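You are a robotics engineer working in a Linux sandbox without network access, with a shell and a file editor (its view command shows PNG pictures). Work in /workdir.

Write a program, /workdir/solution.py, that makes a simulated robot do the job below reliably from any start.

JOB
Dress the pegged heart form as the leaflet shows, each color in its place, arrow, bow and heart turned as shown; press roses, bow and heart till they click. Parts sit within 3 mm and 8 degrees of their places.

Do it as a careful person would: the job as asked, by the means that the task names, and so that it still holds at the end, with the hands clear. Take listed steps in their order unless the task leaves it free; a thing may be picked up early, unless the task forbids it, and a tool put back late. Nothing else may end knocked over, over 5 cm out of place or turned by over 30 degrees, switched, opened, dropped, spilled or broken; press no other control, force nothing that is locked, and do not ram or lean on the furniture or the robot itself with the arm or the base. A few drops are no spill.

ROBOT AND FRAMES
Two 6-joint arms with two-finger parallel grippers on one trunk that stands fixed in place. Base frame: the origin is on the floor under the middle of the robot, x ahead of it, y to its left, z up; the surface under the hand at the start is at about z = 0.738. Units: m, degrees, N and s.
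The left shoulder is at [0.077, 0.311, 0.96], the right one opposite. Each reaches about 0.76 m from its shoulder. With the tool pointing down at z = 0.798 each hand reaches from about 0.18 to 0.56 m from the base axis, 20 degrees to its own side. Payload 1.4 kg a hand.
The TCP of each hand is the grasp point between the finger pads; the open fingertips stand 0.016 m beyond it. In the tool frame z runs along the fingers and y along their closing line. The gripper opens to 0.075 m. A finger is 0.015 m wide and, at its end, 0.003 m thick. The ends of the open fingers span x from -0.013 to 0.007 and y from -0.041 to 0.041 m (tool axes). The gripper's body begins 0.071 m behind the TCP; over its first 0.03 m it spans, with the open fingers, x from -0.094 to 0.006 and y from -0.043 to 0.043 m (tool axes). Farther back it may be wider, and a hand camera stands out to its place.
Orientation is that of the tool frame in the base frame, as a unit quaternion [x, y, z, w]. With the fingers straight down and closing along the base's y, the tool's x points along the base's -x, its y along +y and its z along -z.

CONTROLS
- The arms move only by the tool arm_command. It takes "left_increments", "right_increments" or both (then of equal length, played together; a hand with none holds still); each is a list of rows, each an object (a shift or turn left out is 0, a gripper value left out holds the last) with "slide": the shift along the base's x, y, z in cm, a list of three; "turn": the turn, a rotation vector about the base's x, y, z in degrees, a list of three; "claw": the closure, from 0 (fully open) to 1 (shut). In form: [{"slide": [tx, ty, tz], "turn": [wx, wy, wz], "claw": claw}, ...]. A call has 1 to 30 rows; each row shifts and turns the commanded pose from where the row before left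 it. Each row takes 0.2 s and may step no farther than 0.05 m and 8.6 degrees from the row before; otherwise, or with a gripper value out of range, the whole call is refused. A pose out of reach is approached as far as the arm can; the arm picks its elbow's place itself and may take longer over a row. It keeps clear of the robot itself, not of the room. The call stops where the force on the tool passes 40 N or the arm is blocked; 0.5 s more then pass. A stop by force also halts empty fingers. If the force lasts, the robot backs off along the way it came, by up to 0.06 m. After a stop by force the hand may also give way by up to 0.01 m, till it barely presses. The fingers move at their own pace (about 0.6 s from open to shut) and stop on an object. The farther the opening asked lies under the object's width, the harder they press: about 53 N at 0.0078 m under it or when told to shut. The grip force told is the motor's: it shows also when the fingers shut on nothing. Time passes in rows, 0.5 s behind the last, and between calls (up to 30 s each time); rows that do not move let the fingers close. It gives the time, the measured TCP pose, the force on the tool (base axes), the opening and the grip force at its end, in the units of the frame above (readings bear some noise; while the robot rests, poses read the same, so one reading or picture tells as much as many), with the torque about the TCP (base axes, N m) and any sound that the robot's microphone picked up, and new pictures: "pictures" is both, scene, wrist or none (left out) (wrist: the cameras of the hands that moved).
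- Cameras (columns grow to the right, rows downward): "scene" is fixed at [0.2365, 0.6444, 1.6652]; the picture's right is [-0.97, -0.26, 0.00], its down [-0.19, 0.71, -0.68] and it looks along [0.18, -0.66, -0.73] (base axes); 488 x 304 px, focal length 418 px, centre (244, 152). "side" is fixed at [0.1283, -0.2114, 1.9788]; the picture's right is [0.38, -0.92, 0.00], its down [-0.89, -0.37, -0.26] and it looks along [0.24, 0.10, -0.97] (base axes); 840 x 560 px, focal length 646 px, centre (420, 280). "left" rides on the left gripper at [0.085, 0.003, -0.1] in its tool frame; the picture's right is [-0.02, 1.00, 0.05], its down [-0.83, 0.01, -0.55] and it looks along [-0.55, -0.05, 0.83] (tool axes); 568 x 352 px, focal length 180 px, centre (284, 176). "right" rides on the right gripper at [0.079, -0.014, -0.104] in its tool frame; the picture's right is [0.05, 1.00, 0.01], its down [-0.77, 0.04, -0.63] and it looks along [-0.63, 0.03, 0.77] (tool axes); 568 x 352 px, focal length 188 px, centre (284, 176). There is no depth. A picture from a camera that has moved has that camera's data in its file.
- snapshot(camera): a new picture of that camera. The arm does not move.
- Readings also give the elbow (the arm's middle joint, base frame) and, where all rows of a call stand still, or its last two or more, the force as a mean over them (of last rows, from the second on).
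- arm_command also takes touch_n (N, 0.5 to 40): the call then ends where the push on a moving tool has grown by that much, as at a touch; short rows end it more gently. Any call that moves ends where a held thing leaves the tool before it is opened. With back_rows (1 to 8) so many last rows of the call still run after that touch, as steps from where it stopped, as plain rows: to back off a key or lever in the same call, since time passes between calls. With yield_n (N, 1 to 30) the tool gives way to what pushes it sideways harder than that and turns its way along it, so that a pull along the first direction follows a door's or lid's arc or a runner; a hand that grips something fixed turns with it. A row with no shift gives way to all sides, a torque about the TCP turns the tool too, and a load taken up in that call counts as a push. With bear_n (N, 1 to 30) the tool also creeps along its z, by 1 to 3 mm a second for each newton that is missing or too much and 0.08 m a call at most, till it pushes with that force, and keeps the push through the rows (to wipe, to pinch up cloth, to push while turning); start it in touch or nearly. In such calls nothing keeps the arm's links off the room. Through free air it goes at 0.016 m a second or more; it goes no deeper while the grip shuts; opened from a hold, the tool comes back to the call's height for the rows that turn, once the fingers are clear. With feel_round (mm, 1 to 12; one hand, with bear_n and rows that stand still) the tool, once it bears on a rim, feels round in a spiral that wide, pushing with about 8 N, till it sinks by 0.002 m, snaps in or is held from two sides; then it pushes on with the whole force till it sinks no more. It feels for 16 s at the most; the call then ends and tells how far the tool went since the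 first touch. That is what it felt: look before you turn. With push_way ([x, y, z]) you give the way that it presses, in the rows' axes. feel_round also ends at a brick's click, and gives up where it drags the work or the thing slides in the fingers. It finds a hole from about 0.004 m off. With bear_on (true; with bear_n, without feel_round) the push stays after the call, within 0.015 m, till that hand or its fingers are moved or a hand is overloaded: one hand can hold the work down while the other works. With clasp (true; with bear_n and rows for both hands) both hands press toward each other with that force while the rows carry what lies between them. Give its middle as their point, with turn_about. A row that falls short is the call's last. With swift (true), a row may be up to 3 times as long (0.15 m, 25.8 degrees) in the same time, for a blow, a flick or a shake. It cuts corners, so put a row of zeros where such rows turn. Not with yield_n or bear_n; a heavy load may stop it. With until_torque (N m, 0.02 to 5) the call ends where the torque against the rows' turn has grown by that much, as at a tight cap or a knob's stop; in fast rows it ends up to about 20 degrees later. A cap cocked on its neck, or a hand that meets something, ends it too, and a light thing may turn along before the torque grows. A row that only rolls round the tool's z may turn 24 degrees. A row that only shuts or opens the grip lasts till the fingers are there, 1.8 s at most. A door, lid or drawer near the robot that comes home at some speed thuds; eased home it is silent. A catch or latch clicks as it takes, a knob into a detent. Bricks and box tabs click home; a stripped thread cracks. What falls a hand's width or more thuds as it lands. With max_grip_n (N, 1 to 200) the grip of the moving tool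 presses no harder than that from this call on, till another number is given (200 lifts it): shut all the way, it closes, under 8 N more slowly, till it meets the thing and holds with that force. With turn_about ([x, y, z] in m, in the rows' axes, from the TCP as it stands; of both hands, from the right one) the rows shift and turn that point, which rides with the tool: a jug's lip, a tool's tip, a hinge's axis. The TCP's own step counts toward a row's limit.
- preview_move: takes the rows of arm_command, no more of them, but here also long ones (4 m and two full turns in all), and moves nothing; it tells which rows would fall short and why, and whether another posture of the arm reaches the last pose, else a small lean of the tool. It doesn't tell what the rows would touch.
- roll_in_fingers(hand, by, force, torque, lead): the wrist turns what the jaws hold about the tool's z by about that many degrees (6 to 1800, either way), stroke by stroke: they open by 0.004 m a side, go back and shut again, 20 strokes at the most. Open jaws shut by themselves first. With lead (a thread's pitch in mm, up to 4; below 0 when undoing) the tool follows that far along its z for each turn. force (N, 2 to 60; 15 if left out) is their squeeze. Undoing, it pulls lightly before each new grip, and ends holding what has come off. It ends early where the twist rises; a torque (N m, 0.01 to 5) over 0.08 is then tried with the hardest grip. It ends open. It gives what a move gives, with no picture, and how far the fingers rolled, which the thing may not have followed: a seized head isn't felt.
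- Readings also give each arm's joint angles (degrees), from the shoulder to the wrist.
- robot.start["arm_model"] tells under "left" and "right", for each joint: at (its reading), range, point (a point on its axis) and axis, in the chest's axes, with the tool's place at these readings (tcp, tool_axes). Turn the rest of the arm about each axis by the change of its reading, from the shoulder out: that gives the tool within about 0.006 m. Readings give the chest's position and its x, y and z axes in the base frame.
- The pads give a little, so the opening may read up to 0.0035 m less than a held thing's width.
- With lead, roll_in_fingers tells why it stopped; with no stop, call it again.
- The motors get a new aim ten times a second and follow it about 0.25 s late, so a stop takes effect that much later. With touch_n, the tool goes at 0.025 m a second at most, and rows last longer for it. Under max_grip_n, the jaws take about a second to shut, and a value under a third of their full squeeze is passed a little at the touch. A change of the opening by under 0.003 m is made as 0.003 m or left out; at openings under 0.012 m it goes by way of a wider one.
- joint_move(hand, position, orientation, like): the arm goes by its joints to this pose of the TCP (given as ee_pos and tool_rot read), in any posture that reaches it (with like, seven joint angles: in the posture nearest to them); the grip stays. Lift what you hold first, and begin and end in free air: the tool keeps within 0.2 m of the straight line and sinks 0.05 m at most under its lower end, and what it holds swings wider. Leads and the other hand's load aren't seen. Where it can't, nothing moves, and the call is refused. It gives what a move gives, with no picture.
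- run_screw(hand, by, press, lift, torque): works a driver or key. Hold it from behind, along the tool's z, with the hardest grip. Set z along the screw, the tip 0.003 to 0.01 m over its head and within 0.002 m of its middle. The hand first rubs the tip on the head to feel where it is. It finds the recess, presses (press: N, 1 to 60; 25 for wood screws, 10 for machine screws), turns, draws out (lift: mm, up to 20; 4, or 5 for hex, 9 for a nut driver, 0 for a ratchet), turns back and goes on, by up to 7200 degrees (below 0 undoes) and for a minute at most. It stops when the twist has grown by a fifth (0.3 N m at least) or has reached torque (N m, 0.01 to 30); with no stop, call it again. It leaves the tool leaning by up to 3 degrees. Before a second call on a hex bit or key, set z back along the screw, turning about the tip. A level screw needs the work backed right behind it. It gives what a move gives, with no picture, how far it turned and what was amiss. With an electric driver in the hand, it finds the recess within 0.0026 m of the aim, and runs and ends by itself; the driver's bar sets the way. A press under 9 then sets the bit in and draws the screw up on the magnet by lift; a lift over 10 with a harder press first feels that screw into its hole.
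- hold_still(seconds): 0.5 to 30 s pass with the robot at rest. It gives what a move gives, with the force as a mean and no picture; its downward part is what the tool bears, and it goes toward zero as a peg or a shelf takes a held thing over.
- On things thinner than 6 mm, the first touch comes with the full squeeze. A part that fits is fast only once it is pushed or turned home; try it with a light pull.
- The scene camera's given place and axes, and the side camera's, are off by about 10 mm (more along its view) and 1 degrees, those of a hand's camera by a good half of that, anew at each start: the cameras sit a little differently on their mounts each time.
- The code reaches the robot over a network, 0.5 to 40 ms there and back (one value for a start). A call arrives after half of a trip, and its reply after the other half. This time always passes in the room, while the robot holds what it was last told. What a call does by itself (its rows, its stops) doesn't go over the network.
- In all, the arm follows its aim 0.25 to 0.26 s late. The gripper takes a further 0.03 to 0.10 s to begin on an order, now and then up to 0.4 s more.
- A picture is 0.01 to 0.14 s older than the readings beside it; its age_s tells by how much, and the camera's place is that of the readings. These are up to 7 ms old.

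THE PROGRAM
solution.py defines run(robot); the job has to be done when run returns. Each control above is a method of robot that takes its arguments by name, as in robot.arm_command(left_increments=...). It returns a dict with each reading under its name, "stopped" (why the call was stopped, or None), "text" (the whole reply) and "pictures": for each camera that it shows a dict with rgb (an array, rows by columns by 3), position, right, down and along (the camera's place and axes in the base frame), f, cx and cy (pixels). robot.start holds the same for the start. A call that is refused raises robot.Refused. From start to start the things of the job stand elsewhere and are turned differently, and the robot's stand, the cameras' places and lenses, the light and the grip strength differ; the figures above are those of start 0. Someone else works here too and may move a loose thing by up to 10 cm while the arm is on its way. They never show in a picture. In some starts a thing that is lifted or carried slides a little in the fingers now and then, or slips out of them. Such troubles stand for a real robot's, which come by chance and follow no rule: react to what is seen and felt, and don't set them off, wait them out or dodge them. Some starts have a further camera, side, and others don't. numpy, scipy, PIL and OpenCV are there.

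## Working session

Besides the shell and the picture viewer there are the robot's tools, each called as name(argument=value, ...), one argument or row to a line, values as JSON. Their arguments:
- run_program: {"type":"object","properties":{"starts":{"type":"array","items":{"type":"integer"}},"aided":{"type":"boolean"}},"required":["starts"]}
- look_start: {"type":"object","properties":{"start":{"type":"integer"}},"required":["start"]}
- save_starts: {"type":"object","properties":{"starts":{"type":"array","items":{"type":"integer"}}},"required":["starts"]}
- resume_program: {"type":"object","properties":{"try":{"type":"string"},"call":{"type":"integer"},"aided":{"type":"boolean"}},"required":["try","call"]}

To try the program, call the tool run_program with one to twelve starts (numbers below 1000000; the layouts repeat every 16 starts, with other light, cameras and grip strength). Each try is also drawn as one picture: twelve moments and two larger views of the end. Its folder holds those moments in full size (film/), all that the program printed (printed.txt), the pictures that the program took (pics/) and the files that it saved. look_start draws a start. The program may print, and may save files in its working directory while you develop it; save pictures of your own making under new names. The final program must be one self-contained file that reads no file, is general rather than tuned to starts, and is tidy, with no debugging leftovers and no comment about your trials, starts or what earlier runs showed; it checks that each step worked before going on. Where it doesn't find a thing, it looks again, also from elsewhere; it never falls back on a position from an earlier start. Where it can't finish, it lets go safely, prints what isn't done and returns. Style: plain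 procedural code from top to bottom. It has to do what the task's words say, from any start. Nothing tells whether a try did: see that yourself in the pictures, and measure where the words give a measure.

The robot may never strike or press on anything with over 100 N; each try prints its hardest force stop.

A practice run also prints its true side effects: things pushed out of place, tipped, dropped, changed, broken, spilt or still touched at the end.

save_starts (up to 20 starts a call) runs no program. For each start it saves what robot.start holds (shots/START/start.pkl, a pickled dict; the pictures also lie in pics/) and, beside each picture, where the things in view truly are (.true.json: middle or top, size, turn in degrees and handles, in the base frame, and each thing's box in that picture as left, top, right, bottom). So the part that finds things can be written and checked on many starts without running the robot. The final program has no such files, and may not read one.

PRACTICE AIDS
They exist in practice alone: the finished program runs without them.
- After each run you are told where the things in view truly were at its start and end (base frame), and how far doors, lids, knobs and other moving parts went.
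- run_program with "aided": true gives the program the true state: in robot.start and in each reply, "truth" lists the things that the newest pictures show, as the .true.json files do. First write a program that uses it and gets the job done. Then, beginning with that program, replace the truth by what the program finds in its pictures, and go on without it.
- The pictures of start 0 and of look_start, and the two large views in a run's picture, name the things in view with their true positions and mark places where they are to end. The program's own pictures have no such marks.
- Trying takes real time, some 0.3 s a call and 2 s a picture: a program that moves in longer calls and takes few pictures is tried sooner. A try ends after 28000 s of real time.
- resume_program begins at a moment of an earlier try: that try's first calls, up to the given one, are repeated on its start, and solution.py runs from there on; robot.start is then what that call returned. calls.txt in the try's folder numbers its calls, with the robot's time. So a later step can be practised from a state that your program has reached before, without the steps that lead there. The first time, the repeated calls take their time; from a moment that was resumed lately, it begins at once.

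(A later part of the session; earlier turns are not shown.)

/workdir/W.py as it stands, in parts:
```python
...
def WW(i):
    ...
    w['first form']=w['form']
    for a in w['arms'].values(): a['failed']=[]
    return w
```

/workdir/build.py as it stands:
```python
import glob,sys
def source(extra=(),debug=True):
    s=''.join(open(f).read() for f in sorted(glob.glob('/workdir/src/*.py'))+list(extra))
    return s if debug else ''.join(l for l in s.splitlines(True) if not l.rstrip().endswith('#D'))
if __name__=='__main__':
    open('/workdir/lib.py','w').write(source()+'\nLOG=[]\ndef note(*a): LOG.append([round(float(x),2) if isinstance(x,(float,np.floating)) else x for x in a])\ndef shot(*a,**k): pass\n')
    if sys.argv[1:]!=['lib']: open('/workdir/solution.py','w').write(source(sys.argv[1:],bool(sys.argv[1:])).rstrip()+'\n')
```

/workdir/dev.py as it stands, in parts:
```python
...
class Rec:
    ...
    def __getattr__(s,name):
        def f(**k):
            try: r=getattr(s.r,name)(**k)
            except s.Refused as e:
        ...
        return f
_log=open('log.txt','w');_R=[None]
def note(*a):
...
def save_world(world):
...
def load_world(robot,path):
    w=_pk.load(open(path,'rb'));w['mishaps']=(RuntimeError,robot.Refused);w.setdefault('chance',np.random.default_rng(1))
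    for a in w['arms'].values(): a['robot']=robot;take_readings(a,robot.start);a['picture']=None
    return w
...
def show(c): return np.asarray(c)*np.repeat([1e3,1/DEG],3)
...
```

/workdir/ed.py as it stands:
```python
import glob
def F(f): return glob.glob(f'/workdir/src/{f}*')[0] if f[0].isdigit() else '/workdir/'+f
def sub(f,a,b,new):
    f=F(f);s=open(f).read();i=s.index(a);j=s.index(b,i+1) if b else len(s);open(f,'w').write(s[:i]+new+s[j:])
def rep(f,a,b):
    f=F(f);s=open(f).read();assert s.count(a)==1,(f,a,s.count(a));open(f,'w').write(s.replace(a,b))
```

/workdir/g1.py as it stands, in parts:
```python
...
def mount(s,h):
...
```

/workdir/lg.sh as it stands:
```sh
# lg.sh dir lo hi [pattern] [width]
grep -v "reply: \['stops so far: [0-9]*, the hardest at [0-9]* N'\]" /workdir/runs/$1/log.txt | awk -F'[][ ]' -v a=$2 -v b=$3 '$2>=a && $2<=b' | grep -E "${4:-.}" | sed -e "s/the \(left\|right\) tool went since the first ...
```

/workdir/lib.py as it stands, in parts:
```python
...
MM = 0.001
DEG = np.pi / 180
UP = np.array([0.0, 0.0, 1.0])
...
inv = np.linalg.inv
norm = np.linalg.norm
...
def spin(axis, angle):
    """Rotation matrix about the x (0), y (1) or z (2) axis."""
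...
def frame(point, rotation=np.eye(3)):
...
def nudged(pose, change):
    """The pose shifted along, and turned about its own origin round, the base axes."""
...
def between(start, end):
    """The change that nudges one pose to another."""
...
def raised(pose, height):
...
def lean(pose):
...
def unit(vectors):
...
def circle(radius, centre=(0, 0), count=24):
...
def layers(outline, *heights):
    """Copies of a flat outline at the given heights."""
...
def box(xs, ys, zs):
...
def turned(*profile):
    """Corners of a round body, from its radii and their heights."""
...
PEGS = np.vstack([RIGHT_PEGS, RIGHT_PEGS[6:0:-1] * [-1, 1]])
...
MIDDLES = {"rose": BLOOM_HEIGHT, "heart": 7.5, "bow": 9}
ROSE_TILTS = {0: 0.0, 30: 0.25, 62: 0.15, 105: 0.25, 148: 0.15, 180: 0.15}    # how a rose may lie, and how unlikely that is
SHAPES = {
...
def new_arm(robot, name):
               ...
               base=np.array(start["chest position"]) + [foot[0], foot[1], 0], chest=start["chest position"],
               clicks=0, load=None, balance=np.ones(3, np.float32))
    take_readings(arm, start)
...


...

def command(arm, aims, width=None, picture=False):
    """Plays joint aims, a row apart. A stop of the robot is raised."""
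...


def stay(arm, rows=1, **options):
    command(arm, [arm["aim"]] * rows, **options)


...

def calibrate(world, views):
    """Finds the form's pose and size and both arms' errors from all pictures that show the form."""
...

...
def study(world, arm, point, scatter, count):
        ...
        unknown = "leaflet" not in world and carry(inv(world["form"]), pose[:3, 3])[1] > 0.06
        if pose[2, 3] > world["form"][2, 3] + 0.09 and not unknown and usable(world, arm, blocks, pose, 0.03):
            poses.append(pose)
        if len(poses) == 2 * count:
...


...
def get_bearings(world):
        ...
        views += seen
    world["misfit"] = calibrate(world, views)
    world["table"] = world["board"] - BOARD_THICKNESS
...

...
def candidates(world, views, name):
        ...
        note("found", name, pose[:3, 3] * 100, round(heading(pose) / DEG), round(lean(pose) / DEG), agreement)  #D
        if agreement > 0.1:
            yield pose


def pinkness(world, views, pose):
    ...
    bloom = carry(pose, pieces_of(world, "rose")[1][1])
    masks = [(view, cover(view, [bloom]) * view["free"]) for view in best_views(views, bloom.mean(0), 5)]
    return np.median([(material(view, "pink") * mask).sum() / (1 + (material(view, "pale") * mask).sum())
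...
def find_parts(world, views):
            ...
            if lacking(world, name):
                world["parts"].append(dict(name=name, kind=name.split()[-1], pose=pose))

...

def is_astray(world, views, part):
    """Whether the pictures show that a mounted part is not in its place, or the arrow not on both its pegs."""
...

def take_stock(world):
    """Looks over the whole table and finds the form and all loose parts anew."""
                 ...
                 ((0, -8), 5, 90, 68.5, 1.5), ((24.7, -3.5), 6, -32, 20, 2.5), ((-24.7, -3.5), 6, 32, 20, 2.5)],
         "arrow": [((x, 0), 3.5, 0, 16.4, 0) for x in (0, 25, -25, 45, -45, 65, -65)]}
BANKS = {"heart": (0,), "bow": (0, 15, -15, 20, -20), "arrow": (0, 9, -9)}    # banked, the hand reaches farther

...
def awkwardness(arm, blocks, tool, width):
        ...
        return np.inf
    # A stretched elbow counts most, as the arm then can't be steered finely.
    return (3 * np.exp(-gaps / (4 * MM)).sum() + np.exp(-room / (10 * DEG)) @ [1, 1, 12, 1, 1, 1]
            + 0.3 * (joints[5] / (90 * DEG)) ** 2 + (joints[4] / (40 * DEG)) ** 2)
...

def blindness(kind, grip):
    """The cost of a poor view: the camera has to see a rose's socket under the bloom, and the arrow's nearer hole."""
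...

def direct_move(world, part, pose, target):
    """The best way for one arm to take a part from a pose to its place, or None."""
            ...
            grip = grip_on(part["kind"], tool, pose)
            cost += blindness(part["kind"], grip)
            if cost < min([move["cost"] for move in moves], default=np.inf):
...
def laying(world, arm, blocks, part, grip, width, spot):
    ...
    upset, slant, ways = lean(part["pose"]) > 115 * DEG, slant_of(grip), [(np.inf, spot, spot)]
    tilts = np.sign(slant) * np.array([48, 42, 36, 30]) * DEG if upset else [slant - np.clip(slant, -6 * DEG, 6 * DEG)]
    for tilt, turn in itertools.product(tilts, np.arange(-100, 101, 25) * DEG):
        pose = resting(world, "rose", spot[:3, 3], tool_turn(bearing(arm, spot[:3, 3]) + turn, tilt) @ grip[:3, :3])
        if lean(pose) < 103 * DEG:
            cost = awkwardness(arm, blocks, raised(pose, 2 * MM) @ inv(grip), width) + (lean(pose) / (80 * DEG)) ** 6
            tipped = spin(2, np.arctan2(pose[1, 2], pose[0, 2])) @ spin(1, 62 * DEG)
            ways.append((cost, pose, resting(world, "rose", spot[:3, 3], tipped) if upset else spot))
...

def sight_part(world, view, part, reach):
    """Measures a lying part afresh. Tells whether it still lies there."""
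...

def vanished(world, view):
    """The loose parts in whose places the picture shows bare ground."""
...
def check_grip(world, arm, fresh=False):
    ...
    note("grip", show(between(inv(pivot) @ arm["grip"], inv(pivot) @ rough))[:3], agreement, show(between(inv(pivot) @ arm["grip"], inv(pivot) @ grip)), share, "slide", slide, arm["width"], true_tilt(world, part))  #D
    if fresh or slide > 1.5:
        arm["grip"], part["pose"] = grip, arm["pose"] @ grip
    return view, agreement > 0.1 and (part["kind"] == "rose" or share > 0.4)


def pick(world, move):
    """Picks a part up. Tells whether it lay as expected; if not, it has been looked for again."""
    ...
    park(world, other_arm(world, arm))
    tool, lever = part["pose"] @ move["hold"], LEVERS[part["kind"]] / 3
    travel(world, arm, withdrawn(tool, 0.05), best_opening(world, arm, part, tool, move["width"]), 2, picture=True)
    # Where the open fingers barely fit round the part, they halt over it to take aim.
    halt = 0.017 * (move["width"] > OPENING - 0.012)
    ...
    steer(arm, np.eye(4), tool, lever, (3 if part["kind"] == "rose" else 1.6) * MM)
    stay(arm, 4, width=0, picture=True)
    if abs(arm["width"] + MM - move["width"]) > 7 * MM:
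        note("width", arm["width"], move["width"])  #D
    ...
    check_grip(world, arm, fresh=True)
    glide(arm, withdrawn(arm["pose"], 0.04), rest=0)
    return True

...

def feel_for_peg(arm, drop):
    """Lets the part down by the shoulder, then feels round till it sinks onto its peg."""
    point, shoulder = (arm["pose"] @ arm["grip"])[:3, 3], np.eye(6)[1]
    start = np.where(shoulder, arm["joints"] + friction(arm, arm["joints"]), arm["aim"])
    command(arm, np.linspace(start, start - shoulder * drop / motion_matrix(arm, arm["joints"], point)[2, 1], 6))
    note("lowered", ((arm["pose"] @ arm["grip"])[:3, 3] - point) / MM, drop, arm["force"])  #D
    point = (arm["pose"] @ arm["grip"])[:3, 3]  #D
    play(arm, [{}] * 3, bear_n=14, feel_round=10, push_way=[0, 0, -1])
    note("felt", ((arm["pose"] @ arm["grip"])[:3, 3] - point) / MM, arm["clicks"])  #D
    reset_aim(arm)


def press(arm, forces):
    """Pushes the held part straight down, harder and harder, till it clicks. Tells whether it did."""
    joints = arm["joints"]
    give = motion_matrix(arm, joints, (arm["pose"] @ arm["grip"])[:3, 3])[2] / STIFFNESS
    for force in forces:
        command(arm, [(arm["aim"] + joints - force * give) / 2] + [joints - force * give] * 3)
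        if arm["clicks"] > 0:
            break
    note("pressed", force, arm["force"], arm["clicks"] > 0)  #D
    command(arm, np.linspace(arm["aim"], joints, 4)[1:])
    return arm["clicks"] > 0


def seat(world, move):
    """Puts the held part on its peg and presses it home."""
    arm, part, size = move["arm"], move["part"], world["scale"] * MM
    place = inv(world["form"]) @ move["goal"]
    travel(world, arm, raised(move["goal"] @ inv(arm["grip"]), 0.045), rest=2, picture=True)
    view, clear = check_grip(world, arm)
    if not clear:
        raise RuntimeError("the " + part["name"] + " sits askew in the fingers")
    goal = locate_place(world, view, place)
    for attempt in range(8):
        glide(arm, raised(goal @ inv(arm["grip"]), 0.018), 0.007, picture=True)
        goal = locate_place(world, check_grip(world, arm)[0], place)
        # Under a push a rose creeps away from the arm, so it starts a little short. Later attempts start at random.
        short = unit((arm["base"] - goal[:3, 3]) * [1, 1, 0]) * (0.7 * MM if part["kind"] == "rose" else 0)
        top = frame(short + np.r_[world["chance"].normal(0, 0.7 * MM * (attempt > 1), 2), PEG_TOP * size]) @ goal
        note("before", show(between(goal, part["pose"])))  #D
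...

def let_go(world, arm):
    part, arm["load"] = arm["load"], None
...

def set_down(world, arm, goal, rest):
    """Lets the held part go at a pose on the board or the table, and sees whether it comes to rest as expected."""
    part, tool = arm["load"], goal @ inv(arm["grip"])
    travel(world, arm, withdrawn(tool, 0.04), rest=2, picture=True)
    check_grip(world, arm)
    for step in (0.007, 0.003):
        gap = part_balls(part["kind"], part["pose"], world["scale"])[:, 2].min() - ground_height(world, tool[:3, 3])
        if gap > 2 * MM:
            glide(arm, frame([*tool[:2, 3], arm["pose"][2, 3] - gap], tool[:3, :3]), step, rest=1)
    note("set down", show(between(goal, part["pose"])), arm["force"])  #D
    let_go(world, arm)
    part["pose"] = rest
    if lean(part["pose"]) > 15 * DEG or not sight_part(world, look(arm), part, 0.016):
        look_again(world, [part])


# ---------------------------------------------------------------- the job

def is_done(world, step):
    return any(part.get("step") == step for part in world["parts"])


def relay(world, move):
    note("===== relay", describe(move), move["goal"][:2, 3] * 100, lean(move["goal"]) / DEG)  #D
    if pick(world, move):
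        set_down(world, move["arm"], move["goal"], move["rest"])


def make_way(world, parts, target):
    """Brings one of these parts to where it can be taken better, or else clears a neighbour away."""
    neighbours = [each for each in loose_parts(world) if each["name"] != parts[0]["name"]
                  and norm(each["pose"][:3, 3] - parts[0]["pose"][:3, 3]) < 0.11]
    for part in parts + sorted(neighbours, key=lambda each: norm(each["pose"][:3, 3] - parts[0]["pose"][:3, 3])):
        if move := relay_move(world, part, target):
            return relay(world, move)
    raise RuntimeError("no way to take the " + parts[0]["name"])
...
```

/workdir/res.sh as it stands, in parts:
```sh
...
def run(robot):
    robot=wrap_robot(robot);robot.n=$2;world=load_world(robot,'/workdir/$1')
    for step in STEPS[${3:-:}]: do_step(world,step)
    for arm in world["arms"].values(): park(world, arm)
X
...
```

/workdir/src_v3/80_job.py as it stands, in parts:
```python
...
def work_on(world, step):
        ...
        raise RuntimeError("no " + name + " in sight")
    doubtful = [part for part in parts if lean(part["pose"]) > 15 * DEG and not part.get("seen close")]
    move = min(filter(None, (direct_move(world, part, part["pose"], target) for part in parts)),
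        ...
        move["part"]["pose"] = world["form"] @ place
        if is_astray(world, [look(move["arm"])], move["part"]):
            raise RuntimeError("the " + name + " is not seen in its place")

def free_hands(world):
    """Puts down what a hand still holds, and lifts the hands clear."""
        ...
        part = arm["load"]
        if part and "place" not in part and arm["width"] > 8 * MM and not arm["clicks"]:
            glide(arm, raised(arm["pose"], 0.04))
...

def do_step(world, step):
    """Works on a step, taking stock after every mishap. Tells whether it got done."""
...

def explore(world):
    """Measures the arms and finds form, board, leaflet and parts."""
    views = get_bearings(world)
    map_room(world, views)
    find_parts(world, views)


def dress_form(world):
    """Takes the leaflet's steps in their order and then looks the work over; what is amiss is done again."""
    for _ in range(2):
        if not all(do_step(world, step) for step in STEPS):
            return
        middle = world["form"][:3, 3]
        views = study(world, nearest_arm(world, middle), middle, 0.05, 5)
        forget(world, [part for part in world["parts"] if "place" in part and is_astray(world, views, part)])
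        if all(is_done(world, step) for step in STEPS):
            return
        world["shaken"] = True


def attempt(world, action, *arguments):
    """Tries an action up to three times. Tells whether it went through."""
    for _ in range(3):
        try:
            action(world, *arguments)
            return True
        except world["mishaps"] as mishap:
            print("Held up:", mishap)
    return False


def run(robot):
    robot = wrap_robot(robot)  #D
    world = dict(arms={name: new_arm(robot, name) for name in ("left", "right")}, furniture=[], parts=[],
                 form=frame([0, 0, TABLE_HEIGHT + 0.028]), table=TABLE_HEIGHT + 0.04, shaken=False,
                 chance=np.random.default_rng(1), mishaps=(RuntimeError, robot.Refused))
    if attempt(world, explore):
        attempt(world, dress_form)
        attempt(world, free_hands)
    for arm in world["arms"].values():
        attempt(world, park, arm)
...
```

View /workdir/runs/024_start13/pics/000_side.png

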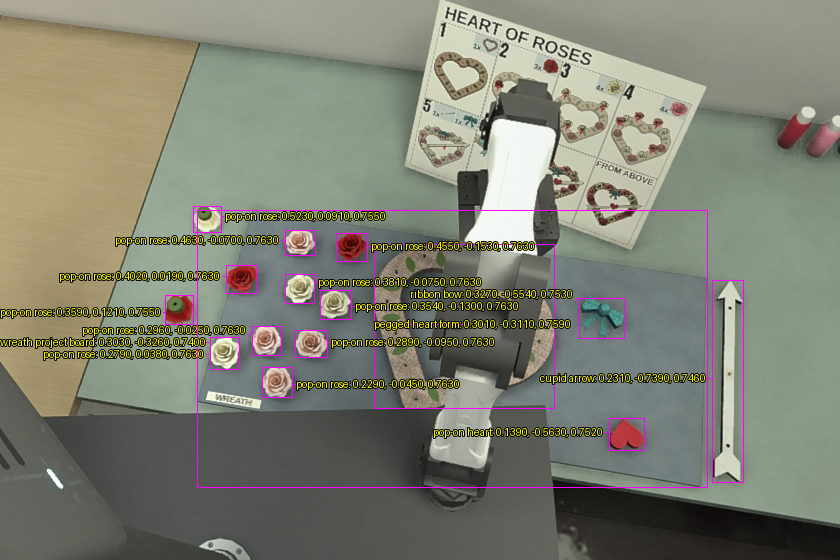

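```bash
cd /workdir && for d in runs/019* runs/020* runs/021* runs/022*; do [ -f $d/log.txt ] && grep -H "pressed" $d/log.txt | cut -c6-100 | head -4; done; grep -h "DAB" runs/022_start*/log.txt | awk '{print}' | sed 's/  */ /g' | python3 -c "
import sys,re
for l in sys.stdin:
    v=re.findall(r'\[([^\]]*)\]',l);z=float(v[2].split()[2])
    if z<-2.8: print(l.strip())
" | head -30; grep -h -B1 "felt" runs/020_start[024]/log.txt | grep -A1 reply | sed 's/  */ /g' | cut -c1-250 | head -12
```

```text
020_start2/log.txt:[330 751] pressed 32 [ 1.3  0.5 28.2] False
020_start2/log.txt:[398 945] pressed 32 [ 1.7  0.1 29.9] False
020_start2/log.txt:[420 998] pressed 32 [ 3.2 -1.  29.4] False
020_start4/log.txt:[476 1115] pressed 20 [-1.1  1.4 16. ] True
021_start1/log.txt:[501 1051] pressed 32 [ 2.6 -0.1 27.5] False
021_start1/log.txt:[518 1091] pressed 32 [-2.1 -0.9 28.1] False
021_start1/log.txt:[2813 6646] pressed 32 [-1.1 -0.2 26.2] False
021_start1/log.txt:[2958 6994] pressed 32 [-0.4 -0.4 26.8] False
021_start3/log.txt:[175 368] pressed 20 [ 1.7 -0.5 -0.7] True
[108 212] DAB red rose [0. 0. 0.] [ 0.28 -0.09 -3.42] 0
[112 218] DAB red rose [ 0.55 -0.95 0. ] [ 0.12 -0.39 -4.1 ] 0
[114 221] DAB red rose [1.1 0. 0. ] [ 0.17 -0.39 -3.54] 0
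[117 227] DAB red rose [-0.55 0.95 0. ] [ 0.19 -0.23 -3.29] 0
[121 234] DAB red rose [ 0. -1.91 0. ] [ 0.22 -1.21 -3.77] 0
[123 237] DAB red rose [ 1.65 -0.95 0. ] [ 0.05 -1.22 -5.58] 0
[129 248] DAB red rose [-1.1 -1.91 0. ] [-0.12 -1.26 -4.64] 0
[132 253] DAB red rose [2.2 0. 0. ] [ 0.4 -1.84 -6.46] 0
[134 257] DAB red rose [1.1 1.91 0. ] [ 0.59 -0.52 -3.77] 0
[145 278] DAB red rose [2.75 0.95 0. ] [ 0.62 -1.46 -5.63] 0
[205 389] DAB bow [1.1 1.91 0. ] [-1.33 0.7 -3.16] 0
[210 399] DAB bow [-2.2 -1.91 0. ] [-1.39 -1.48 -3.5 ] 0
[212 402] DAB bow [-0.55 -2.86 0. ] [-1.26 -1.62 -5.4 ] 0
[218 413] DAB bow [2.75 0.95 0. ] [-1.53 0.28 -3.04] 0
[222 420] DAB bow [-0.55 2.86 0. ] [ 0.34 2.56 -3.07] 0
[230 436] DAB bow [-1.65 2.86 0. ] [ 0.27 2.5 -3.03] 0
[316 637] DAB heart [-1.1 0. 0. ] [-1.85 0.97 -4.82] 0
[322 649] DAB heart [0. 1.91 0. ] [-2.18 0.93 -8.29] 0
[334 672] DAB heart [-0.55 -2.86 0. ] [ 0.13 -3.01 -3.02] 0
[351 706] DAB heart [-3.3 0. 0. ] [-1.98 1.31 -5.25] 0
[103 208] DAB red rose [0. 0. 0.] [-0.17 -0.22 -6.15] 0
[106 212] DAB red rose [-0.55 -0.95 0. ] [ 0.63 -0.41 -3.43] 0
[109 218] DAB red rose [1.1 0. 0. ] [-0. -0.98 -5.95] 0
[111 221] DAB red rose [0.55 0.95 0. ] [ 0.09 -0.65 -5.35] 0
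[117 233] DAB red rose [ 1.65 -0.95 0. ] [ 0.03 -1.31 -6.14] 0
[119 236] DAB red rose [1.65 0.95 0. ] [ 0.36 -0.53 -4.63] 0
[125 246] DAB red rose [ 1.1 -1.91 0. ] [-0.02 -1.57 -4.66] 0
[127 250] DAB red rose [2.2 0. 0. ] [ 0.41 -1.14 -4.57] 0
[137 270] DAB red rose [ 2.75 -0.95 0. ] [ 0.16 -1.32 -6.48] 0
[148 291] DAB red rose [3.3 0. 0. ] [ 0.2 -1.4 -4.57] 0
[109 217] reply: ['the right tool went since the first touch: [-0.0001, -0.0002, -0.001]', 'heard: snap', 'stopped in row 3 (right hand): it sank and bears again, or is held from two sides; the commanded pose is now the measured one']
[109 217] felt [ 0.98 -0.37 -7.09] 1
--
[130 262] reply: ['the left tool went since the first touch: [0.0017, -0.0011, -0.0094]', 'heard: snap', 'stopped in row 3 (left hand): it sank and bears again, or is held from two sides; the commanded pose is now the measured one']
[130 262] felt [ 0.15 -0.63 -15. ] 1
--
[198 403] reply: ['the left tool went since the first touch: [0.0012, -0.002, -0.0096]', 'heard: snap', 'stopped in row 3 (left hand): it sank and bears again, or is held from two sides; the commanded pose is now the measured one']
[198 403] felt [ 1.39 -2.61 -9.15] 1
--
[223 460] reply: ['the right tool went since the first touch: [-0.0003, -0.0002, -0.0011]', 'heard: snap', 'stopped in row 3 (right hand): it sank and bears again, or is held from two sides; the commanded pose is now the measured one']
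[223 460] felt [ 1.37 0.2 -5.57] 1
--
```

```bash
cd /workdir && cat > q47.py <<'X'
import re,glob,numpy as np
np.set_printoptions(precision=2,suppress=True,linewidth=200)
S={0:[],1:[],2:[]};G={0:[],1:[]}
for f in glob.glob('runs/02[01]_start*/log.txt'):
    cur=None
    for l in open(f):
        if '=====' in l: cur=[] if re.search(r'===== \w+ rose',l) else None;g=[]
        if cur is None: continue
        if '] sight' in l: m=re.search(r'\] (-?[\d.]+) \[.*\] ([\d.]+)$',l.strip());cur.append([float(m.group(1)),float(m.group(2))])
        if '] grip' in l: m=re.search(r'\] (-?[\d.]+) \[.*\] ([\d.]+) slide',l.strip());g.append([float(m.group(1)),float(m.group(2))])
        if '] mounted' in l and len(cur)==3 and len(g)>2:
            for k in range(3): S[k].append(cur[k])
            for k in range(2): G[k].append(g[k])
            cur=None
for n,D in(('sight',S),('grip',G)):
  for k in D: print(n,k,len(D[k]),np.percentile(D[k],[0,1,5,25,50],0).T.ravel())
X
python3 q47.py; ./lg.sh 021_start3 0 9999 '=====|MISHAP|GONE|set down' 110 | tail -22 | head -14
```

```text
sight 0 46 [0.8  0.83 0.88 0.93 1.03 0.43 0.44 0.48 0.55 0.6 ]
sight 1 46 [0.76 0.77 0.88 1.   1.07 0.45 0.45 0.49 0.56 0.62]
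sight 2 46 [0.49 0.55 0.78 0.99 1.15 0.32 0.38 0.47 0.55 0.65]
grip 0 46 [0.18 0.35 0.85 1.01 1.2  0.32 0.36 0.42 0.6  0.71]
grip 1 46 [0.98 1.01 1.06 1.14 1.21 0.48 0.49 0.51 0.58 0.65]
[178 373] ===== cream rose [24.3 17.47] R tilt25>25 roll15>15 =0.8
[197 414] ===== cream rose [45.41 24.41] L tilt20>20 roll2>2 =0.6
[218 455] ===== cream rose [43.68 16.8 ] L tilt20>20 roll16>2 =0.7
[241 495] ===== cream rose [58.18 11.67] L tilt25>25 roll2>-60 =1.5
[265 553] ===== pink rose [34.92 10.28] R tilt20>20 roll15>45 =1.0
[292 621] ===== pink rose [51.73 16.92] L tilt25>25 roll2>-13 =0.9
[312 662] ===== pink rose [37.55 15.37] L tilt25>25 roll2>16 =0.8
[340 715] ===== relay pink rose [38.84 36.32] L tilt48>-48 roll74>41 =5.9 [37.12 24.25] 84.0
[350 752] set down [-1.59 0.42 -0.23 0.65 0.33 -0.58] [1. 0.2 0.7]
[360 775] ===== relay pink rose [35.94 24.67] R tilt48>-51 roll0>40 =4.2 [ 35.59 -47.59] 6.0
[376 828] MISHAP the arm was blocked
[381 841] set down [-2.3 -2.56 -2.72 -0.84 0.33 0.03] [-0.4 -1.3 0. ]
[461 996] ===== relay pink rose [35.94 23.93] R tilt48>-8 roll-6>-66 =2.0 [27.29 9. ] 6.0
[474 1034] set down [-2.38 -3.85 -2.34 -1.01 0.29 0.24] [-1.2 -1.8 0.1]
```

```bash
cd /workdir && python3 - <<'X'
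from ed import *
# ---- arm
rep('20','clicks=0, load=None,','clicks=0, load=None, plan=None, failures=[],')
sub('20','def command(','def stay(','''def command(arm, aims, width=None, picture=False, touching=False):
    """Plays joint aims, a row apart. A stop of the robot is raised, or where a touch is meant, given back."""
    aims = [np.clip(aim, LOWEST + 0.3 * DEG, HIGHEST - 0.3 * DEG) for aim in aims]
    while aims:
        rows, aims = map(list, zip(*rows_for(arm, aims)))
        if width is not None:
            rows[0]["claw"] = float(np.clip(1 - width / OPENING, 0, 1))
        reply = play(arm, rows[:30], pictures="wrist" if picture and len(rows) <= 30 else "none")
        arm["aim"], aims = aims[:30][-1], aims[30:]
        if reply["stopped"] or "out of reach" in reply["text"]:
            reset_aim(arm)
        if reply["stopped"] and touching:
            return reply["stopped"]
        if reply["stopped"]:
            raise RuntimeError(reply["stopped"])
    return None


''')
rep('15','105: 0.25','98: 0.25')
# ---- survey
rep('45','''        if pose[2, 3] > world["form"][2, 3] + 0.09 and not unknown and usable(world, arm, blocks, pose, 0.03):
''','''        sight = np.linspace(np.r_[point, 0], np.r_[(pose @ arm["mount"])[:3, 3], 0.04], 8)[1:]
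        if (pose[2, 3] > world["form"][2, 3] + 0.09 and not unknown and gaps_to(blocks[1:2], sight)[0] > 0
                and usable(world, arm, blocks, pose, 0.03)):
''')
rep('45','world["misfit"] = calibrate','calibrate')
# ---- find
rep('55','''        if agreement > 0.1:
            yield pose''','''        others = [bulk for part in world["parts"] for bulk in blocks_of(part["kind"], part["pose"], world["scale"])]
        core = np.r_[middle_of(world, name, pose), 5 * MM][None]
        if agreement > 0.1 and not (kind == "rose" and others and gaps_to(others, core).min() < 0):
            yield pose''')
rep('55','''    masks = [(view, cover(view, [bloom]) * view["free"]) for view in best_views(views, bloom.mean(0), 5)]''','''    masks = [(view, cover(view, [bloom]) * view["free"]) for view in best_views(views, middle_of(world, "rose", pose), 5)]''')
sub('55','def is_astray','def take_stock','''def arrow_on_form(world, view, part, goal):
    """The pose of the arrow over its place; at either end it may lie on the peg's top."""
    view, spread = unhidden(world, view, part), np.array([0.3 * MM, 3 * MM, 4 * MM, 0.5 * DEG, 2 * DEG, 1.5 * DEG])
    starts = [goal @ frame(UP * (head + tail) / 2 * MM, spin(1, (tail - head) / norm(ARROW_RUN)))
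              for head, tail in itertools.product((0, PEG_TOP), repeat=2)]
    return max((fit_part(world, "arrow", start, [view], spread, (5, 3, 2, 1.5)) for start in starts), key=lambda fit: fit[1])[0]


def is_astray(world, views, part):
    """Whether the pictures show that a mounted part is not in its place, or the arrow not down on both its pegs."""
    views, misses = best_views(views, middle_of(world, part["name"], part["pose"]), 4), []
    for view in views if part["kind"] == "arrow" else ():
        others = dict(world, parts=[each if each is not part else dict(kind="arrow", pose=part["pose"]) for each in world["parts"]])
        goal = fit_work(others, view, world["form"], part["pose"])[0] @ part["place"]
        pose = arrow_on_form(world, view, part, goal)
        misses.append(norm(ends_of(world, part, pose) - ends_of(world, part, goal), axis=1).max())
    agreement = fit_colours(world, part["name"], part["pose"], views, 0.006)[1]
    note("mounted", part["name"], len(views), np.array(misses) / MM, agreement)  #D
    return bool(views) and (agreement < -0.1 or np.median(misses or [0]) > 5 * MM)


''')
# ---- plan
rep('60','''65, -65)]}
BANKS = {"heart": (0,), ''','''65, -65)],
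         "form": [((a + b) / 2, -15, np.arctan2(*(b - a)[::-1]) / DEG, 2 * HALF_BAND, 0)
                  for a, b in zip(PEGS[[1, 2, 3, 4, 9, 10, 11, 12]], PEGS[[2, 3, 4, 5, 10, 11, 12, 13]])]}
BANKS = {"form": (0,), "heart": (0,), ''')
rep('60','''    # A stretched elbow counts most, as the arm then can't be steered finely.
    return (3 * np.exp(-gaps / (4 * MM)).sum() +''','''    failures = sum(np.exp(-norm(between(tool, pose) / np.repeat([0.04, 20 * DEG], 3)) ** 2) for pose in arm["failures"])
    # A stretched elbow counts most, as the arm then can't be steered finely.
    return (3 * np.exp(-gaps / (4 * MM)).sum() + 2 * failures +''')
sub('60','def blindness','def direct_move','''def handicap(kind, grip):
    """The cost of seating a part that is held so: the camera has to see a rose's socket under the bloom and the arrow's
    nearer hole, and a bow stays level only between level fingers."""
    slant = slant_of(grip) / DEG
    if kind == "rose":
        return ((slant - 22) / (18 if slant > 22 else 10)) ** 2 if 3 < slant < 50 else np.inf
    return ((grip[0, 3] + 0.045) / 0.04) ** 2 if kind == "arrow" else 40 * abs(grip[1, 2])


''')
rep('60','cost += blindness(','cost += handicap(')
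rep('60','''    tilts = np.sign(slant) * np.array([48, 42, 36, 30]) * DEG if upset else [slant - np.clip(slant, -6 * DEG, 6 * DEG)]
''','''    tilts = np.sign(slant) * np.array([48, 42, 36, 30]) * DEG if upset else slant - np.sign(slant) * np.array([0, 6]) * DEG
''')
rep('60','''width) + (lean(pose) / (80 * DEG)) ** 6
''','''width)
            cost += (lean(pose) / (80 * DEG)) ** 6 if upset else lean(pose) / (4 * DEG)
''')
s=open(F('60')).read()
open(F('60'),'w').write(s.rstrip()+'''


def hardship(world):
    """The cost of the place on the form that is hardest to reach."""
    costs = []
    for name, spot in STEPS:
        kind, target = name.split()[-1], world["form"] @ place_of(world, spot)
        costs.append(min([cost + handicap(kind, inv(tool) @ target) for arm in world["arms"].values()
                          for cost, tool, _ in holds(world, arm, dict(kind=kind), target)], default=100))
    return max(costs)


def form_slide(world):
    """The best way to slide the form a little so that its places are easier to reach: arm, tool pose, shift; or None."""
    present, moves = hardship(world), []
    things = world["furniture"] + [bulk for part in world["parts"] for bulk in blocks_of(part["kind"], part["pose"], world["scale"])]
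    for shift in layers(circle(0.028, count=8), 0) if present > 6 else ():
        after = dict(world, form=frame(shift) @ world["form"])
        if gaps_to(things, part_balls("form", after["form"], world["scale"])).min() > 0.012 and (cost := hardship(after)) < present - 1:
            for arm in world["arms"].values():
                blocks = obstacles(after, arm, world["arms"].values())
                moves += [(3 * cost + extra + awkwardness(arm, blocks, frame(shift) @ tool, width), arm, tool, shift)
                          for extra, tool, width in holds(world, arm, dict(kind="form"), world["form"])]
    best = min(moves, key=lambda move: move[0], default=[np.inf])
    return best[1:] if best[0] < np.inf else None

''')
# ---- handle
sub('70','def sight_part','def vanished','''def is_clear(kind, agreement, share):
    """Whether colours and outline fit as well as they do on a part that stands level."""
    return agreement > 0.1 and (agreement + 2 * share > 1.5 if kind == "rose" else share > 0.33)


def sight_part(world, view, part, reach):
    """Measures a lying part afresh. Tells whether it still lies there."""
    view, spread = unhidden(world, view, part), np.r_[reach / 2, reach / 2, 2.5 * MM, LYING[part["kind"]][3:5], 5 * DEG]
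    rough, agreement, area = fit_colours(world, part["name"], part["pose"], [view], reach, np.diag(spread[:3]))
    pose, share = max((fit_part(world, part["kind"], start, [view], spread, (4, 2.5, 1.5), frame(start[:3, 3]))
                       for start in (part["pose"], rough)), key=lambda fit: fit[1])
    note("sight", show(between(part["pose"], rough))[:3], agreement, show(between(part["pose"], pose))[[0, 1, 2, 5]], share)  #D
    shot(world, view, [(part["kind"], pose)], "sight")  #D
    if area == 0:    # it is hidden from the camera
        return part["seen close"]
    if agreement < 0.15 or not (share > 0.5 or part["kind"] == "rose" and (part["seen close"] or is_clear("rose", agreement, share))):
        return False
    part.update({"pose": pose if share > 0.3 and lean(pose) < 15 * DEG else rough, "seen close": True})
    return True


''')
rep('70','''    if fresh or slide > 1.5:''','''    if fresh or slide > (3.5 if part["kind"] == "bow" else 1.5):''')
rep('70','''agreement > 0.1 and (part["kind"] == "rose" or share > 0.4)''','''is_clear(part["kind"], agreement, share)''')
rep('70','''def pick(world, move):''','''def lift(world, arm):
    """Lifts the held part, after drawing it out from under whatever overhangs it."""
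    tool, blocks = arm["pose"], obstacles(world, arm)[1:]
    balls = np.vstack([hand_balls(tool, arm["width"]), part_balls(arm["load"]["kind"], arm["load"]["pose"], world["scale"])])

    def crowding(step):
        ways = [step / 2] + [step + (withdrawn(tool, height) - tool)[:3, 3] for height in np.linspace(0, 0.04, 6)]
        return np.exp(-min(gaps_to(blocks, balls + np.r_[way, 0]).min() for way in ways) / (3 * MM)) + 15 * norm(step)
    step = min(np.vstack([np.zeros(3), turned((0.015, 0.003), (0.03, 0.003))]), key=crowding)
    if step.any():
        note("drawn out", step / MM)  #D
        glide(arm, frame(step) @ tool, 0.007, rest=0)
    glide(arm, frame(step) @ withdrawn(tool, 0.04), rest=0)


def pick(world, move):''')
rep('70','''LEVERS[part["kind"]] / 3
''','''LEVERS[part["kind"]] / 3
    arm["plan"] = tool
''')
rep('70','''    stay(arm, 4, width=0, picture=True)
''','''    if norm(between(tool, arm["pose"])[:3]) > 8 * MM:
        raise RuntimeError("the hand does not get to the " + part["name"])
    stay(arm, 4, width=0, picture=True)
''')
rep('70','''    glide(arm, withdrawn(arm["pose"], 0.04), rest=0)
    return True''','''    lift(world, arm)
    return True''')
sub('70','def feel_for_peg','def let_go','''def feel_for_peg(arm, drop):
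    """Lets the part down by the shoulder, then feels round till it sinks onto its peg."""
    point, shoulder = arm["load"]["pose"][:3, 3], np.eye(6)[1]
    start = np.where(shoulder, arm["joints"] + friction(arm, arm["joints"]), arm["aim"])
    command(arm, np.linspace(start, start - shoulder * drop / motion_matrix(arm, arm["joints"], point)[2, 1], 6), touching=True)
    note("lowered", ((arm["pose"] @ arm["grip"])[:3, 3] - point) / MM, drop, arm["force"])  #D
    point = (arm["pose"] @ arm["grip"])[:3, 3]  #D
    play(arm, [{}] * 3, bear_n=14, feel_round=10, push_way=[0, 0, -1])
    note("felt", ((arm["pose"] @ arm["grip"])[:3, 3] - point) / MM, arm["clicks"])  #D
    reset_aim(arm)


def press(arm, sunk=np.inf):
    """Pushes the held part straight down; where it sinks below a height, harder and harder. Tells whether it clicked."""
    joints, aim = arm["joints"], arm["aim"]
    give = motion_matrix(arm, joints, arm["load"]["pose"][:3, 3])[2] / STIFFNESS
    for force in (12, 19, 26, 32):
        stopped = command(arm, [(arm["aim"] + joints - force * give) / 2] + [joints - force * give] * 3, touching=True)
        if stopped or arm["clicks"] or arm["load"]["pose"][2, 3] > sunk:
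            break
    note("pressed", force, arm["force"], (arm["load"]["pose"][2, 3] - sunk) / MM, arm["clicks"] > 0)  #D
    if not stopped:
        command(arm, np.linspace(arm["aim"], joints if arm["clicks"] else aim, 4)[1:], touching=True)
    return arm["clicks"] > 0


def dab(arm, spot):
    """Lifts the held part a little and sets it lightly down on a spot, by the shoulder and the wrist alone."""
    point, joints, shoulder = arm["load"]["pose"][:3, 3], arm["joints"], np.eye(6)[1]
    effect, drag = motion_matrix(arm, joints, point)[:3] * [0, 1, 0, 1, 1, 0], friction(arm, joints)
    change, here = np.linalg.lstsq(effect, spot - point, rcond=1e-6)[0], np.where(shoulder, joints, arm["aim"])
    lead, rise = (1 - shoulder) * drag * np.sign(change) * (np.abs(change) > 0.03 * DEG), shoulder * MM / effect[2, 1]
    over, on = here + change - shoulder * drag + 4 * rise, here + change + shoulder * drag
    return command(arm, [np.where(shoulder, over, here)] + [over + lead] * 3 + [on + z * rise for z in (1.5, -1.5, -5, -8)],
                   touching=True)


def dab_for_peg(arm, top, view, count):
    """Sets the held part down where the peg's top most likely is, again and again, till it sinks and is pressed home.

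    The place is least sure along the camera's line of sight. Tells whether the part clicked."""
    flat, ahead = arm["load"]["kind"] != "rose", unit((top - view["camera"][:3, 3])[:2])
    grid = box(np.arange(-7, 7, 0.2), np.arange(-5, 5, 0.2), (0,))[:, :2]
    spots = top[:2] + (grid - [0.8 * flat, 0]) * MM @ [ahead, [-ahead[1], ahead[0]]]
    chances, heights = (1 + norm(grid / [1.7, 1.1], axis=1) ** 2 / 8) ** -5, [top[2] - 1 * MM]
    for _ in range(count):
        level = np.median(heights)
        if dab(arm, np.r_[spots[chances.argmax()], level]) or arm["clicks"]:
            break
        point = arm["load"]["pose"][:3, 3]
        note("dab", (spots[chances.argmax()] - top[:2]) / MM, (point - top) / MM, arm["force"][2])  #D
        if point[2] < level - 2.2 * MM and press(arm, level - 4.5 * MM):
            break
        heights.append(point[2])
        chances *= 1 - 0.9 * np.exp(-(norm(spots - point[:2], axis=1) / ((0.85 if flat else 1.3) * MM)) ** 2)
    return arm["clicks"] > 0


def seat(world, move):
    """Puts the held part on its peg and presses it home."""
    arm, part, size = move["arm"], move["part"], world["scale"] * MM
    place, arm["plan"] = inv(world["form"]) @ move["goal"], move["goal"] @ inv(arm["grip"])
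    travel(world, arm, withdrawn(arm["plan"], 0.045), rest=2, picture=True)
    view, clear = check_grip(world, arm)
    if not clear:
        raise RuntimeError("the " + part["name"] + " sits askew in the fingers")
    goal, arrow = locate_place(world, view, place), part["kind"] == "arrow"
    for attempt in range(7 if arrow else 4):
        glide(arm, raised(goal @ inv(arm["grip"]), 0.018), 0.007, picture=True)
        view = check_grip(world, arm, fresh=attempt == 2)[0]
        top = raised(locate_place(world, view, place), PEG_TOP * size)
        top[:2, 3] += world["chance"].normal(0, 0.7 * MM * (attempt > 1), 2)
        note("before", show(between(top, part["pose"])))  #D
        steer(arm, arm["grip"], top, LEVERS[part["kind"]], 0.5 * MM, 6 * MM)
        if arrow or not dab_for_peg(arm, top[:3, 3], view, 16 + 12 * attempt):
            feel_for_peg(arm, max(part["pose"][2, 3] - top[2, 3] + 6 * MM, 0))
        if arm["clicks"]:
            return
        view = check_grip(world, arm)[0]
        goal = locate_place(world, view, place)
        note("LOWERED", attempt, show(between(goal, part["pose"])), arm["force"])  #D
        shot(world, view, [(part["kind"], part["pose"]), ("peg", goal)], "low")  #D
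        misses = ends_of(world, part, part["pose"]) - ends_of(world, part, goal)
        if misses[:, 2].max() > (4.5 + 2 * attempt * arrow) * MM:
            # It rests on the peg's top, which tells how far from the camera it is.
            ray = unit(part["pose"][:3, 3] - view["camera"][:3, 3])
            part["pose"][:3, 3] += ray * np.clip(0.7 * (PEG_TOP * size - misses[:, 2].max()) / ray[2], -3 * MM, 3 * MM)
            arm["grip"] = inv(arm["pose"]) @ part["pose"]
        elif norm(misses[:, :2].mean(0)) < 3 * MM and (misses[:, 2].min() < 4.5 * MM if arrow else press(arm)):
            return
    raise RuntimeError("the " + part["name"] + " does not go home")


''')
sub('70','def set_down',None,'''def set_down(world, arm, goal, rest):
    """Lets the held part go at a pose on the board or the table, and sees whether it comes to rest as expected."""
    part = arm["load"]
    tool = arm["plan"] = goal @ inv(arm["grip"])
    travel(world, arm, withdrawn(tool, 0.04), rest=2, picture=True)
    check_grip(world, arm)
    for step, short in ((0.007, 6 * MM), (0.003, 0), (0.002, 0)):
        gap = part_balls(part["kind"], part["pose"], world["scale"])[:, 2].min() - ground_height(world, tool[:3, 3])
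        if gap > short + 2 * MM:
            glide(arm, frame([*tool[:2, 3], arm["pose"][2, 3] - gap + short], tool[:3, :3]), step, touching=not short)
    note("set down", show(between(goal, part["pose"])), arm["force"])  #D
    let_go(world, arm)
    part.update({"pose": rest, "seen close": False})
    if max(lean(rest), lean(arm["origin"])) > 15 * DEG or not sight_part(world, look(arm), part, 0.016):
        look_again(world, [part])


def slide_form(world, arm, tool, shift):
    """Takes the form by its band and slides it over the board."""
    note("===== slide form", arm["name"], tool[:3, 3], shift / MM)  #D
    park(world, other_arm(world, arm))
    travel(world, arm, withdrawn(tool, 0.05), best_opening(world, arm, None, tool, 2 * HALF_BAND * MM), 2)
    glide(arm, tool, 0.007, rest=2)
    steer(arm, np.eye(4), tool, 0.02, 2 * MM)
    stay(arm, 4, width=0)
    tool = arm["pose"]
    glide(arm, frame(shift + 2 * MM * UP) @ tool, 0.004, rest=2)
    move_form(world, nudged(world["form"], between(world["form"], arm["pose"] @ inv(tool) @ world["form"]) * [1, 1, 0, 0, 0, 1]))
    let_go(world, arm)
    views = study(world, arm, world["form"][:3, 3], 0.04, 3)
    find_form_again(world, views)
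    for view in views:
        locate_place(world, view, np.eye(4))

''')
rep('55','''dict(name=name, kind=name.split()[-1], pose=pose))''','''{"name": name, "kind": name.split()[-1], "pose": pose, "seen close": False})''')
# ---- job
rep('80','not part.get("seen close")','not part["seen close"]')
sub('80','''        if is_astray(world, [look''','def free_hands','''        view = look(move["arm"])
        if is_astray(world, [view], move["part"]):
            raise RuntimeError("the " + name + " is not seen in its place")


''')
sub('80','def do_step','def attempt','''def explore(world):
    """Measures the arms and finds form, board, leaflet and parts."""
    views = get_bearings(world)
    map_room(world, views)
    find_parts(world, views)


def look_over(world):
    """Looks at the finished work from several sides."""
    middle = world["form"][:3, 3]
    views = study(world, nearest_arm(world, middle), middle, 0.05, 5)
    astray = [part for part in world["parts"] if is_astray(world, views, part)]
    forget(world, astray)
    if astray:
        raise RuntimeError("the " + astray[0]["name"] + " is not in its place")


def dress_form(world):
    """Always works on the first of the leaflet's steps that is not done, and takes stock after every mishap."""
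    patience, shaken, slide = 110, False, form_slide(world)
    while patience > 0:
        patience -= 1
        try:
            if shaken:
                free_hands(world)
                take_stock(world)
                shaken = False
            save_world(world)  #D
            steps = [step for step in STEPS if not is_done(world, step)]
            if slide:
                slide_form(world, *slide)
            elif steps:
                work_on(world, steps[0])
            else:
                return look_over(world)
        except world["mishaps"] as mishap:
            print("Trying again:", mishap)
            note("MISHAP", mishap)  #D
            patience, shaken = patience - 4, True
        slide = None
        for arm in world["arms"].values():
            arm["failures"] += [arm["plan"]] * (shaken and arm["plan"] is not None)
            arm["plan"] = None


''')
rep('80',' shaken=False,\n                 chance','\n                 chance')
rep('80',' and not arm["clicks"]:',':')
X
sed -n '/^def work_on/,/^def free_hands/p' src/80_job.py
```

```text
def work_on(world, step):
    """Does the next thing that a step of the leaflet needs."""
    name, place = step[0], place_of(world, step[1])
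    parts, target = [part for part in loose_parts(world) if part["name"] == name], world["form"] @ place
    if not parts:
        raise RuntimeError("no " + name + " in sight")
    doubtful = [part for part in parts if lean(part["pose"]) > 15 * DEG and not part["seen close"]]
    move = min(filter(None, (direct_move(world, part, part["pose"], target) for part in parts)),
               key=lambda move: move["cost"], default=None)
    move and note("=====", describe(move))  #D
    if move is None and doubtful:
        look_again(world, doubtful[:1])
    elif move is None:
        make_way(world, parts, target)
    elif move["cost"] > 7 and (easier := relay_move(world, move["part"], target)) and easier["cost"] + 3 < move["cost"]:
        relay(world, easier)
    elif pick(world, move):
        seat(world, move)
        move["part"].update(step=step, place=place)
        let_go(world, move["arm"])
        move["part"]["pose"] = world["form"] @ place
        view = look(move["arm"])
        if is_astray(world, [view], move["part"]):
            raise RuntimeError("the " + name + " is not seen in its place")


def free_hands(world):
```

```bash
cd /workdir && python3 - <<'X'
from ed import *
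sub('70','''    def crowding(step):
        ways''','''    if step.any():''','''    def crowding(step):
        ways = [step / 2] + [step + (withdrawn(tool, height) - tool)[:3, 3] for height in np.linspace(0, 0.04, 6)]
        gaps = np.min([gaps_to(blocks, balls + np.r_[way, 0]) for way in ways], 0)
        return (enough - gaps).clip(0).sum() + 0.1 * norm(step)
    step = min(np.vstack([np.zeros(3), turned((0.015, 0.003), (0.03, 0.003))[::2]]), key=crowding)
''')
rep('70','''world["scale"])])

    def crowding(step)''','''world["scale"])])
    enough = np.minimum(gaps_to(blocks, balls) - 1 * MM, 4 * MM)

    def crowding(step)''')
rep('70','obstacles(world, arm)[1:]','obstacles(world, arm)')
sub('80','''        seat(world, move)
''','def free_hands','''        mount(world, move, step)


''')
rep('80','''def work_on(world, step):''','''def mount(world, move, step):
    """Seats the held part, lets it go and checks it. An arrow that is not down on its pegs stays a loose part."""
    part = move["part"]
    seat(world, move)
    part.update(step=step, place=place_of(world, step[1]))
    let_go(world, move["arm"])
    part["pose"], view = world["form"] @ part["place"], look(move["arm"])
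    if is_astray(world, [view], part):
        if part["kind"] != "arrow":
            raise RuntimeError("the " + part["name"] + " is not seen in its place")
        part["pose"] = arrow_on_form(world, view, part, part["pose"])
        del part["step"], part["place"]


def work_on(world, step):''')
rep('80','''    name, place = step[0], place_of(world, step[1])
    parts, target = [part for part in loose_parts(world) if part["name"] == name], world["form"] @ place
''','''    name, target = step[0], world["form"] @ place_of(world, step[1])
    parts = [part for part in loose_parts(world) if part["name"] == name]
''')
rep('dev.py','''            try: r=getattr''','''            if _time.time()-_T0>_LIMIT[0]: raise TimeoutError('watchdog')
            try: r=getattr''')
rep('dev.py',"_log=open","_T0=_time.time();_LIMIT=[5400]\n_log=open")
rep('dev.py',"take_readings(a,robot.start);a['picture']=None","take_readings(a,robot.start);a['picture']=None;a.setdefault('failures',[]);a.setdefault('plan',None)\n    for p in w['parts']: p.setdefault('seen close',False)")
rep('W.py',"a['failed']=[]","a['failures']=[]")
rep('res.sh','    for step in STEPS[${3:-:}]: do_step(world,step)','    dress_form(world)')
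X
python3 build.py dev.py; cat > q48.py <<'X'
from W import *
for i in (13,6,0):
    w=WW(i);t=time.time();m=form_slide(w);print(i,m and (m[0]['name'],m[1],m[2],readings_for(m[0],m[1])/DEG),time.time()-t)
X
python3 q48.py; python3 -m pyflakes solution.py 2>&1 | head
```

```text
13 ('right', array([[-0.96, -0.23,  0.17,  0.33],
       [-0.23,  0.97,  0.04, -0.22],
       [-0.17,  0.  , -0.98,  0.76],
       [ 0.  ,  0.  ,  0.  ,  1.  ]]), array([0.03, 0.  , 0.  ]), array([ 17.41,  22.07,  42.19, -75.76,  -0.61,  -2.06])) 38.45636796951294
6 ('right', array([[-0.49, -0.87,  0.09,  0.42],
       [-0.85,  0.5 ,  0.15, -0.05],
       [-0.17,  0.  , -0.98,  0.77],
       [ 0.  ,  0.  ,  0.  ,  1.  ]]), array([-0.03,  0.  ,  0.  ]), array([ 35.  ,  50.67,  -8.83, -49.98,   4.85,  19.62])) 14.250490427017212
0 None 4.120551109313965
python3.13: No module named pyflakes
```

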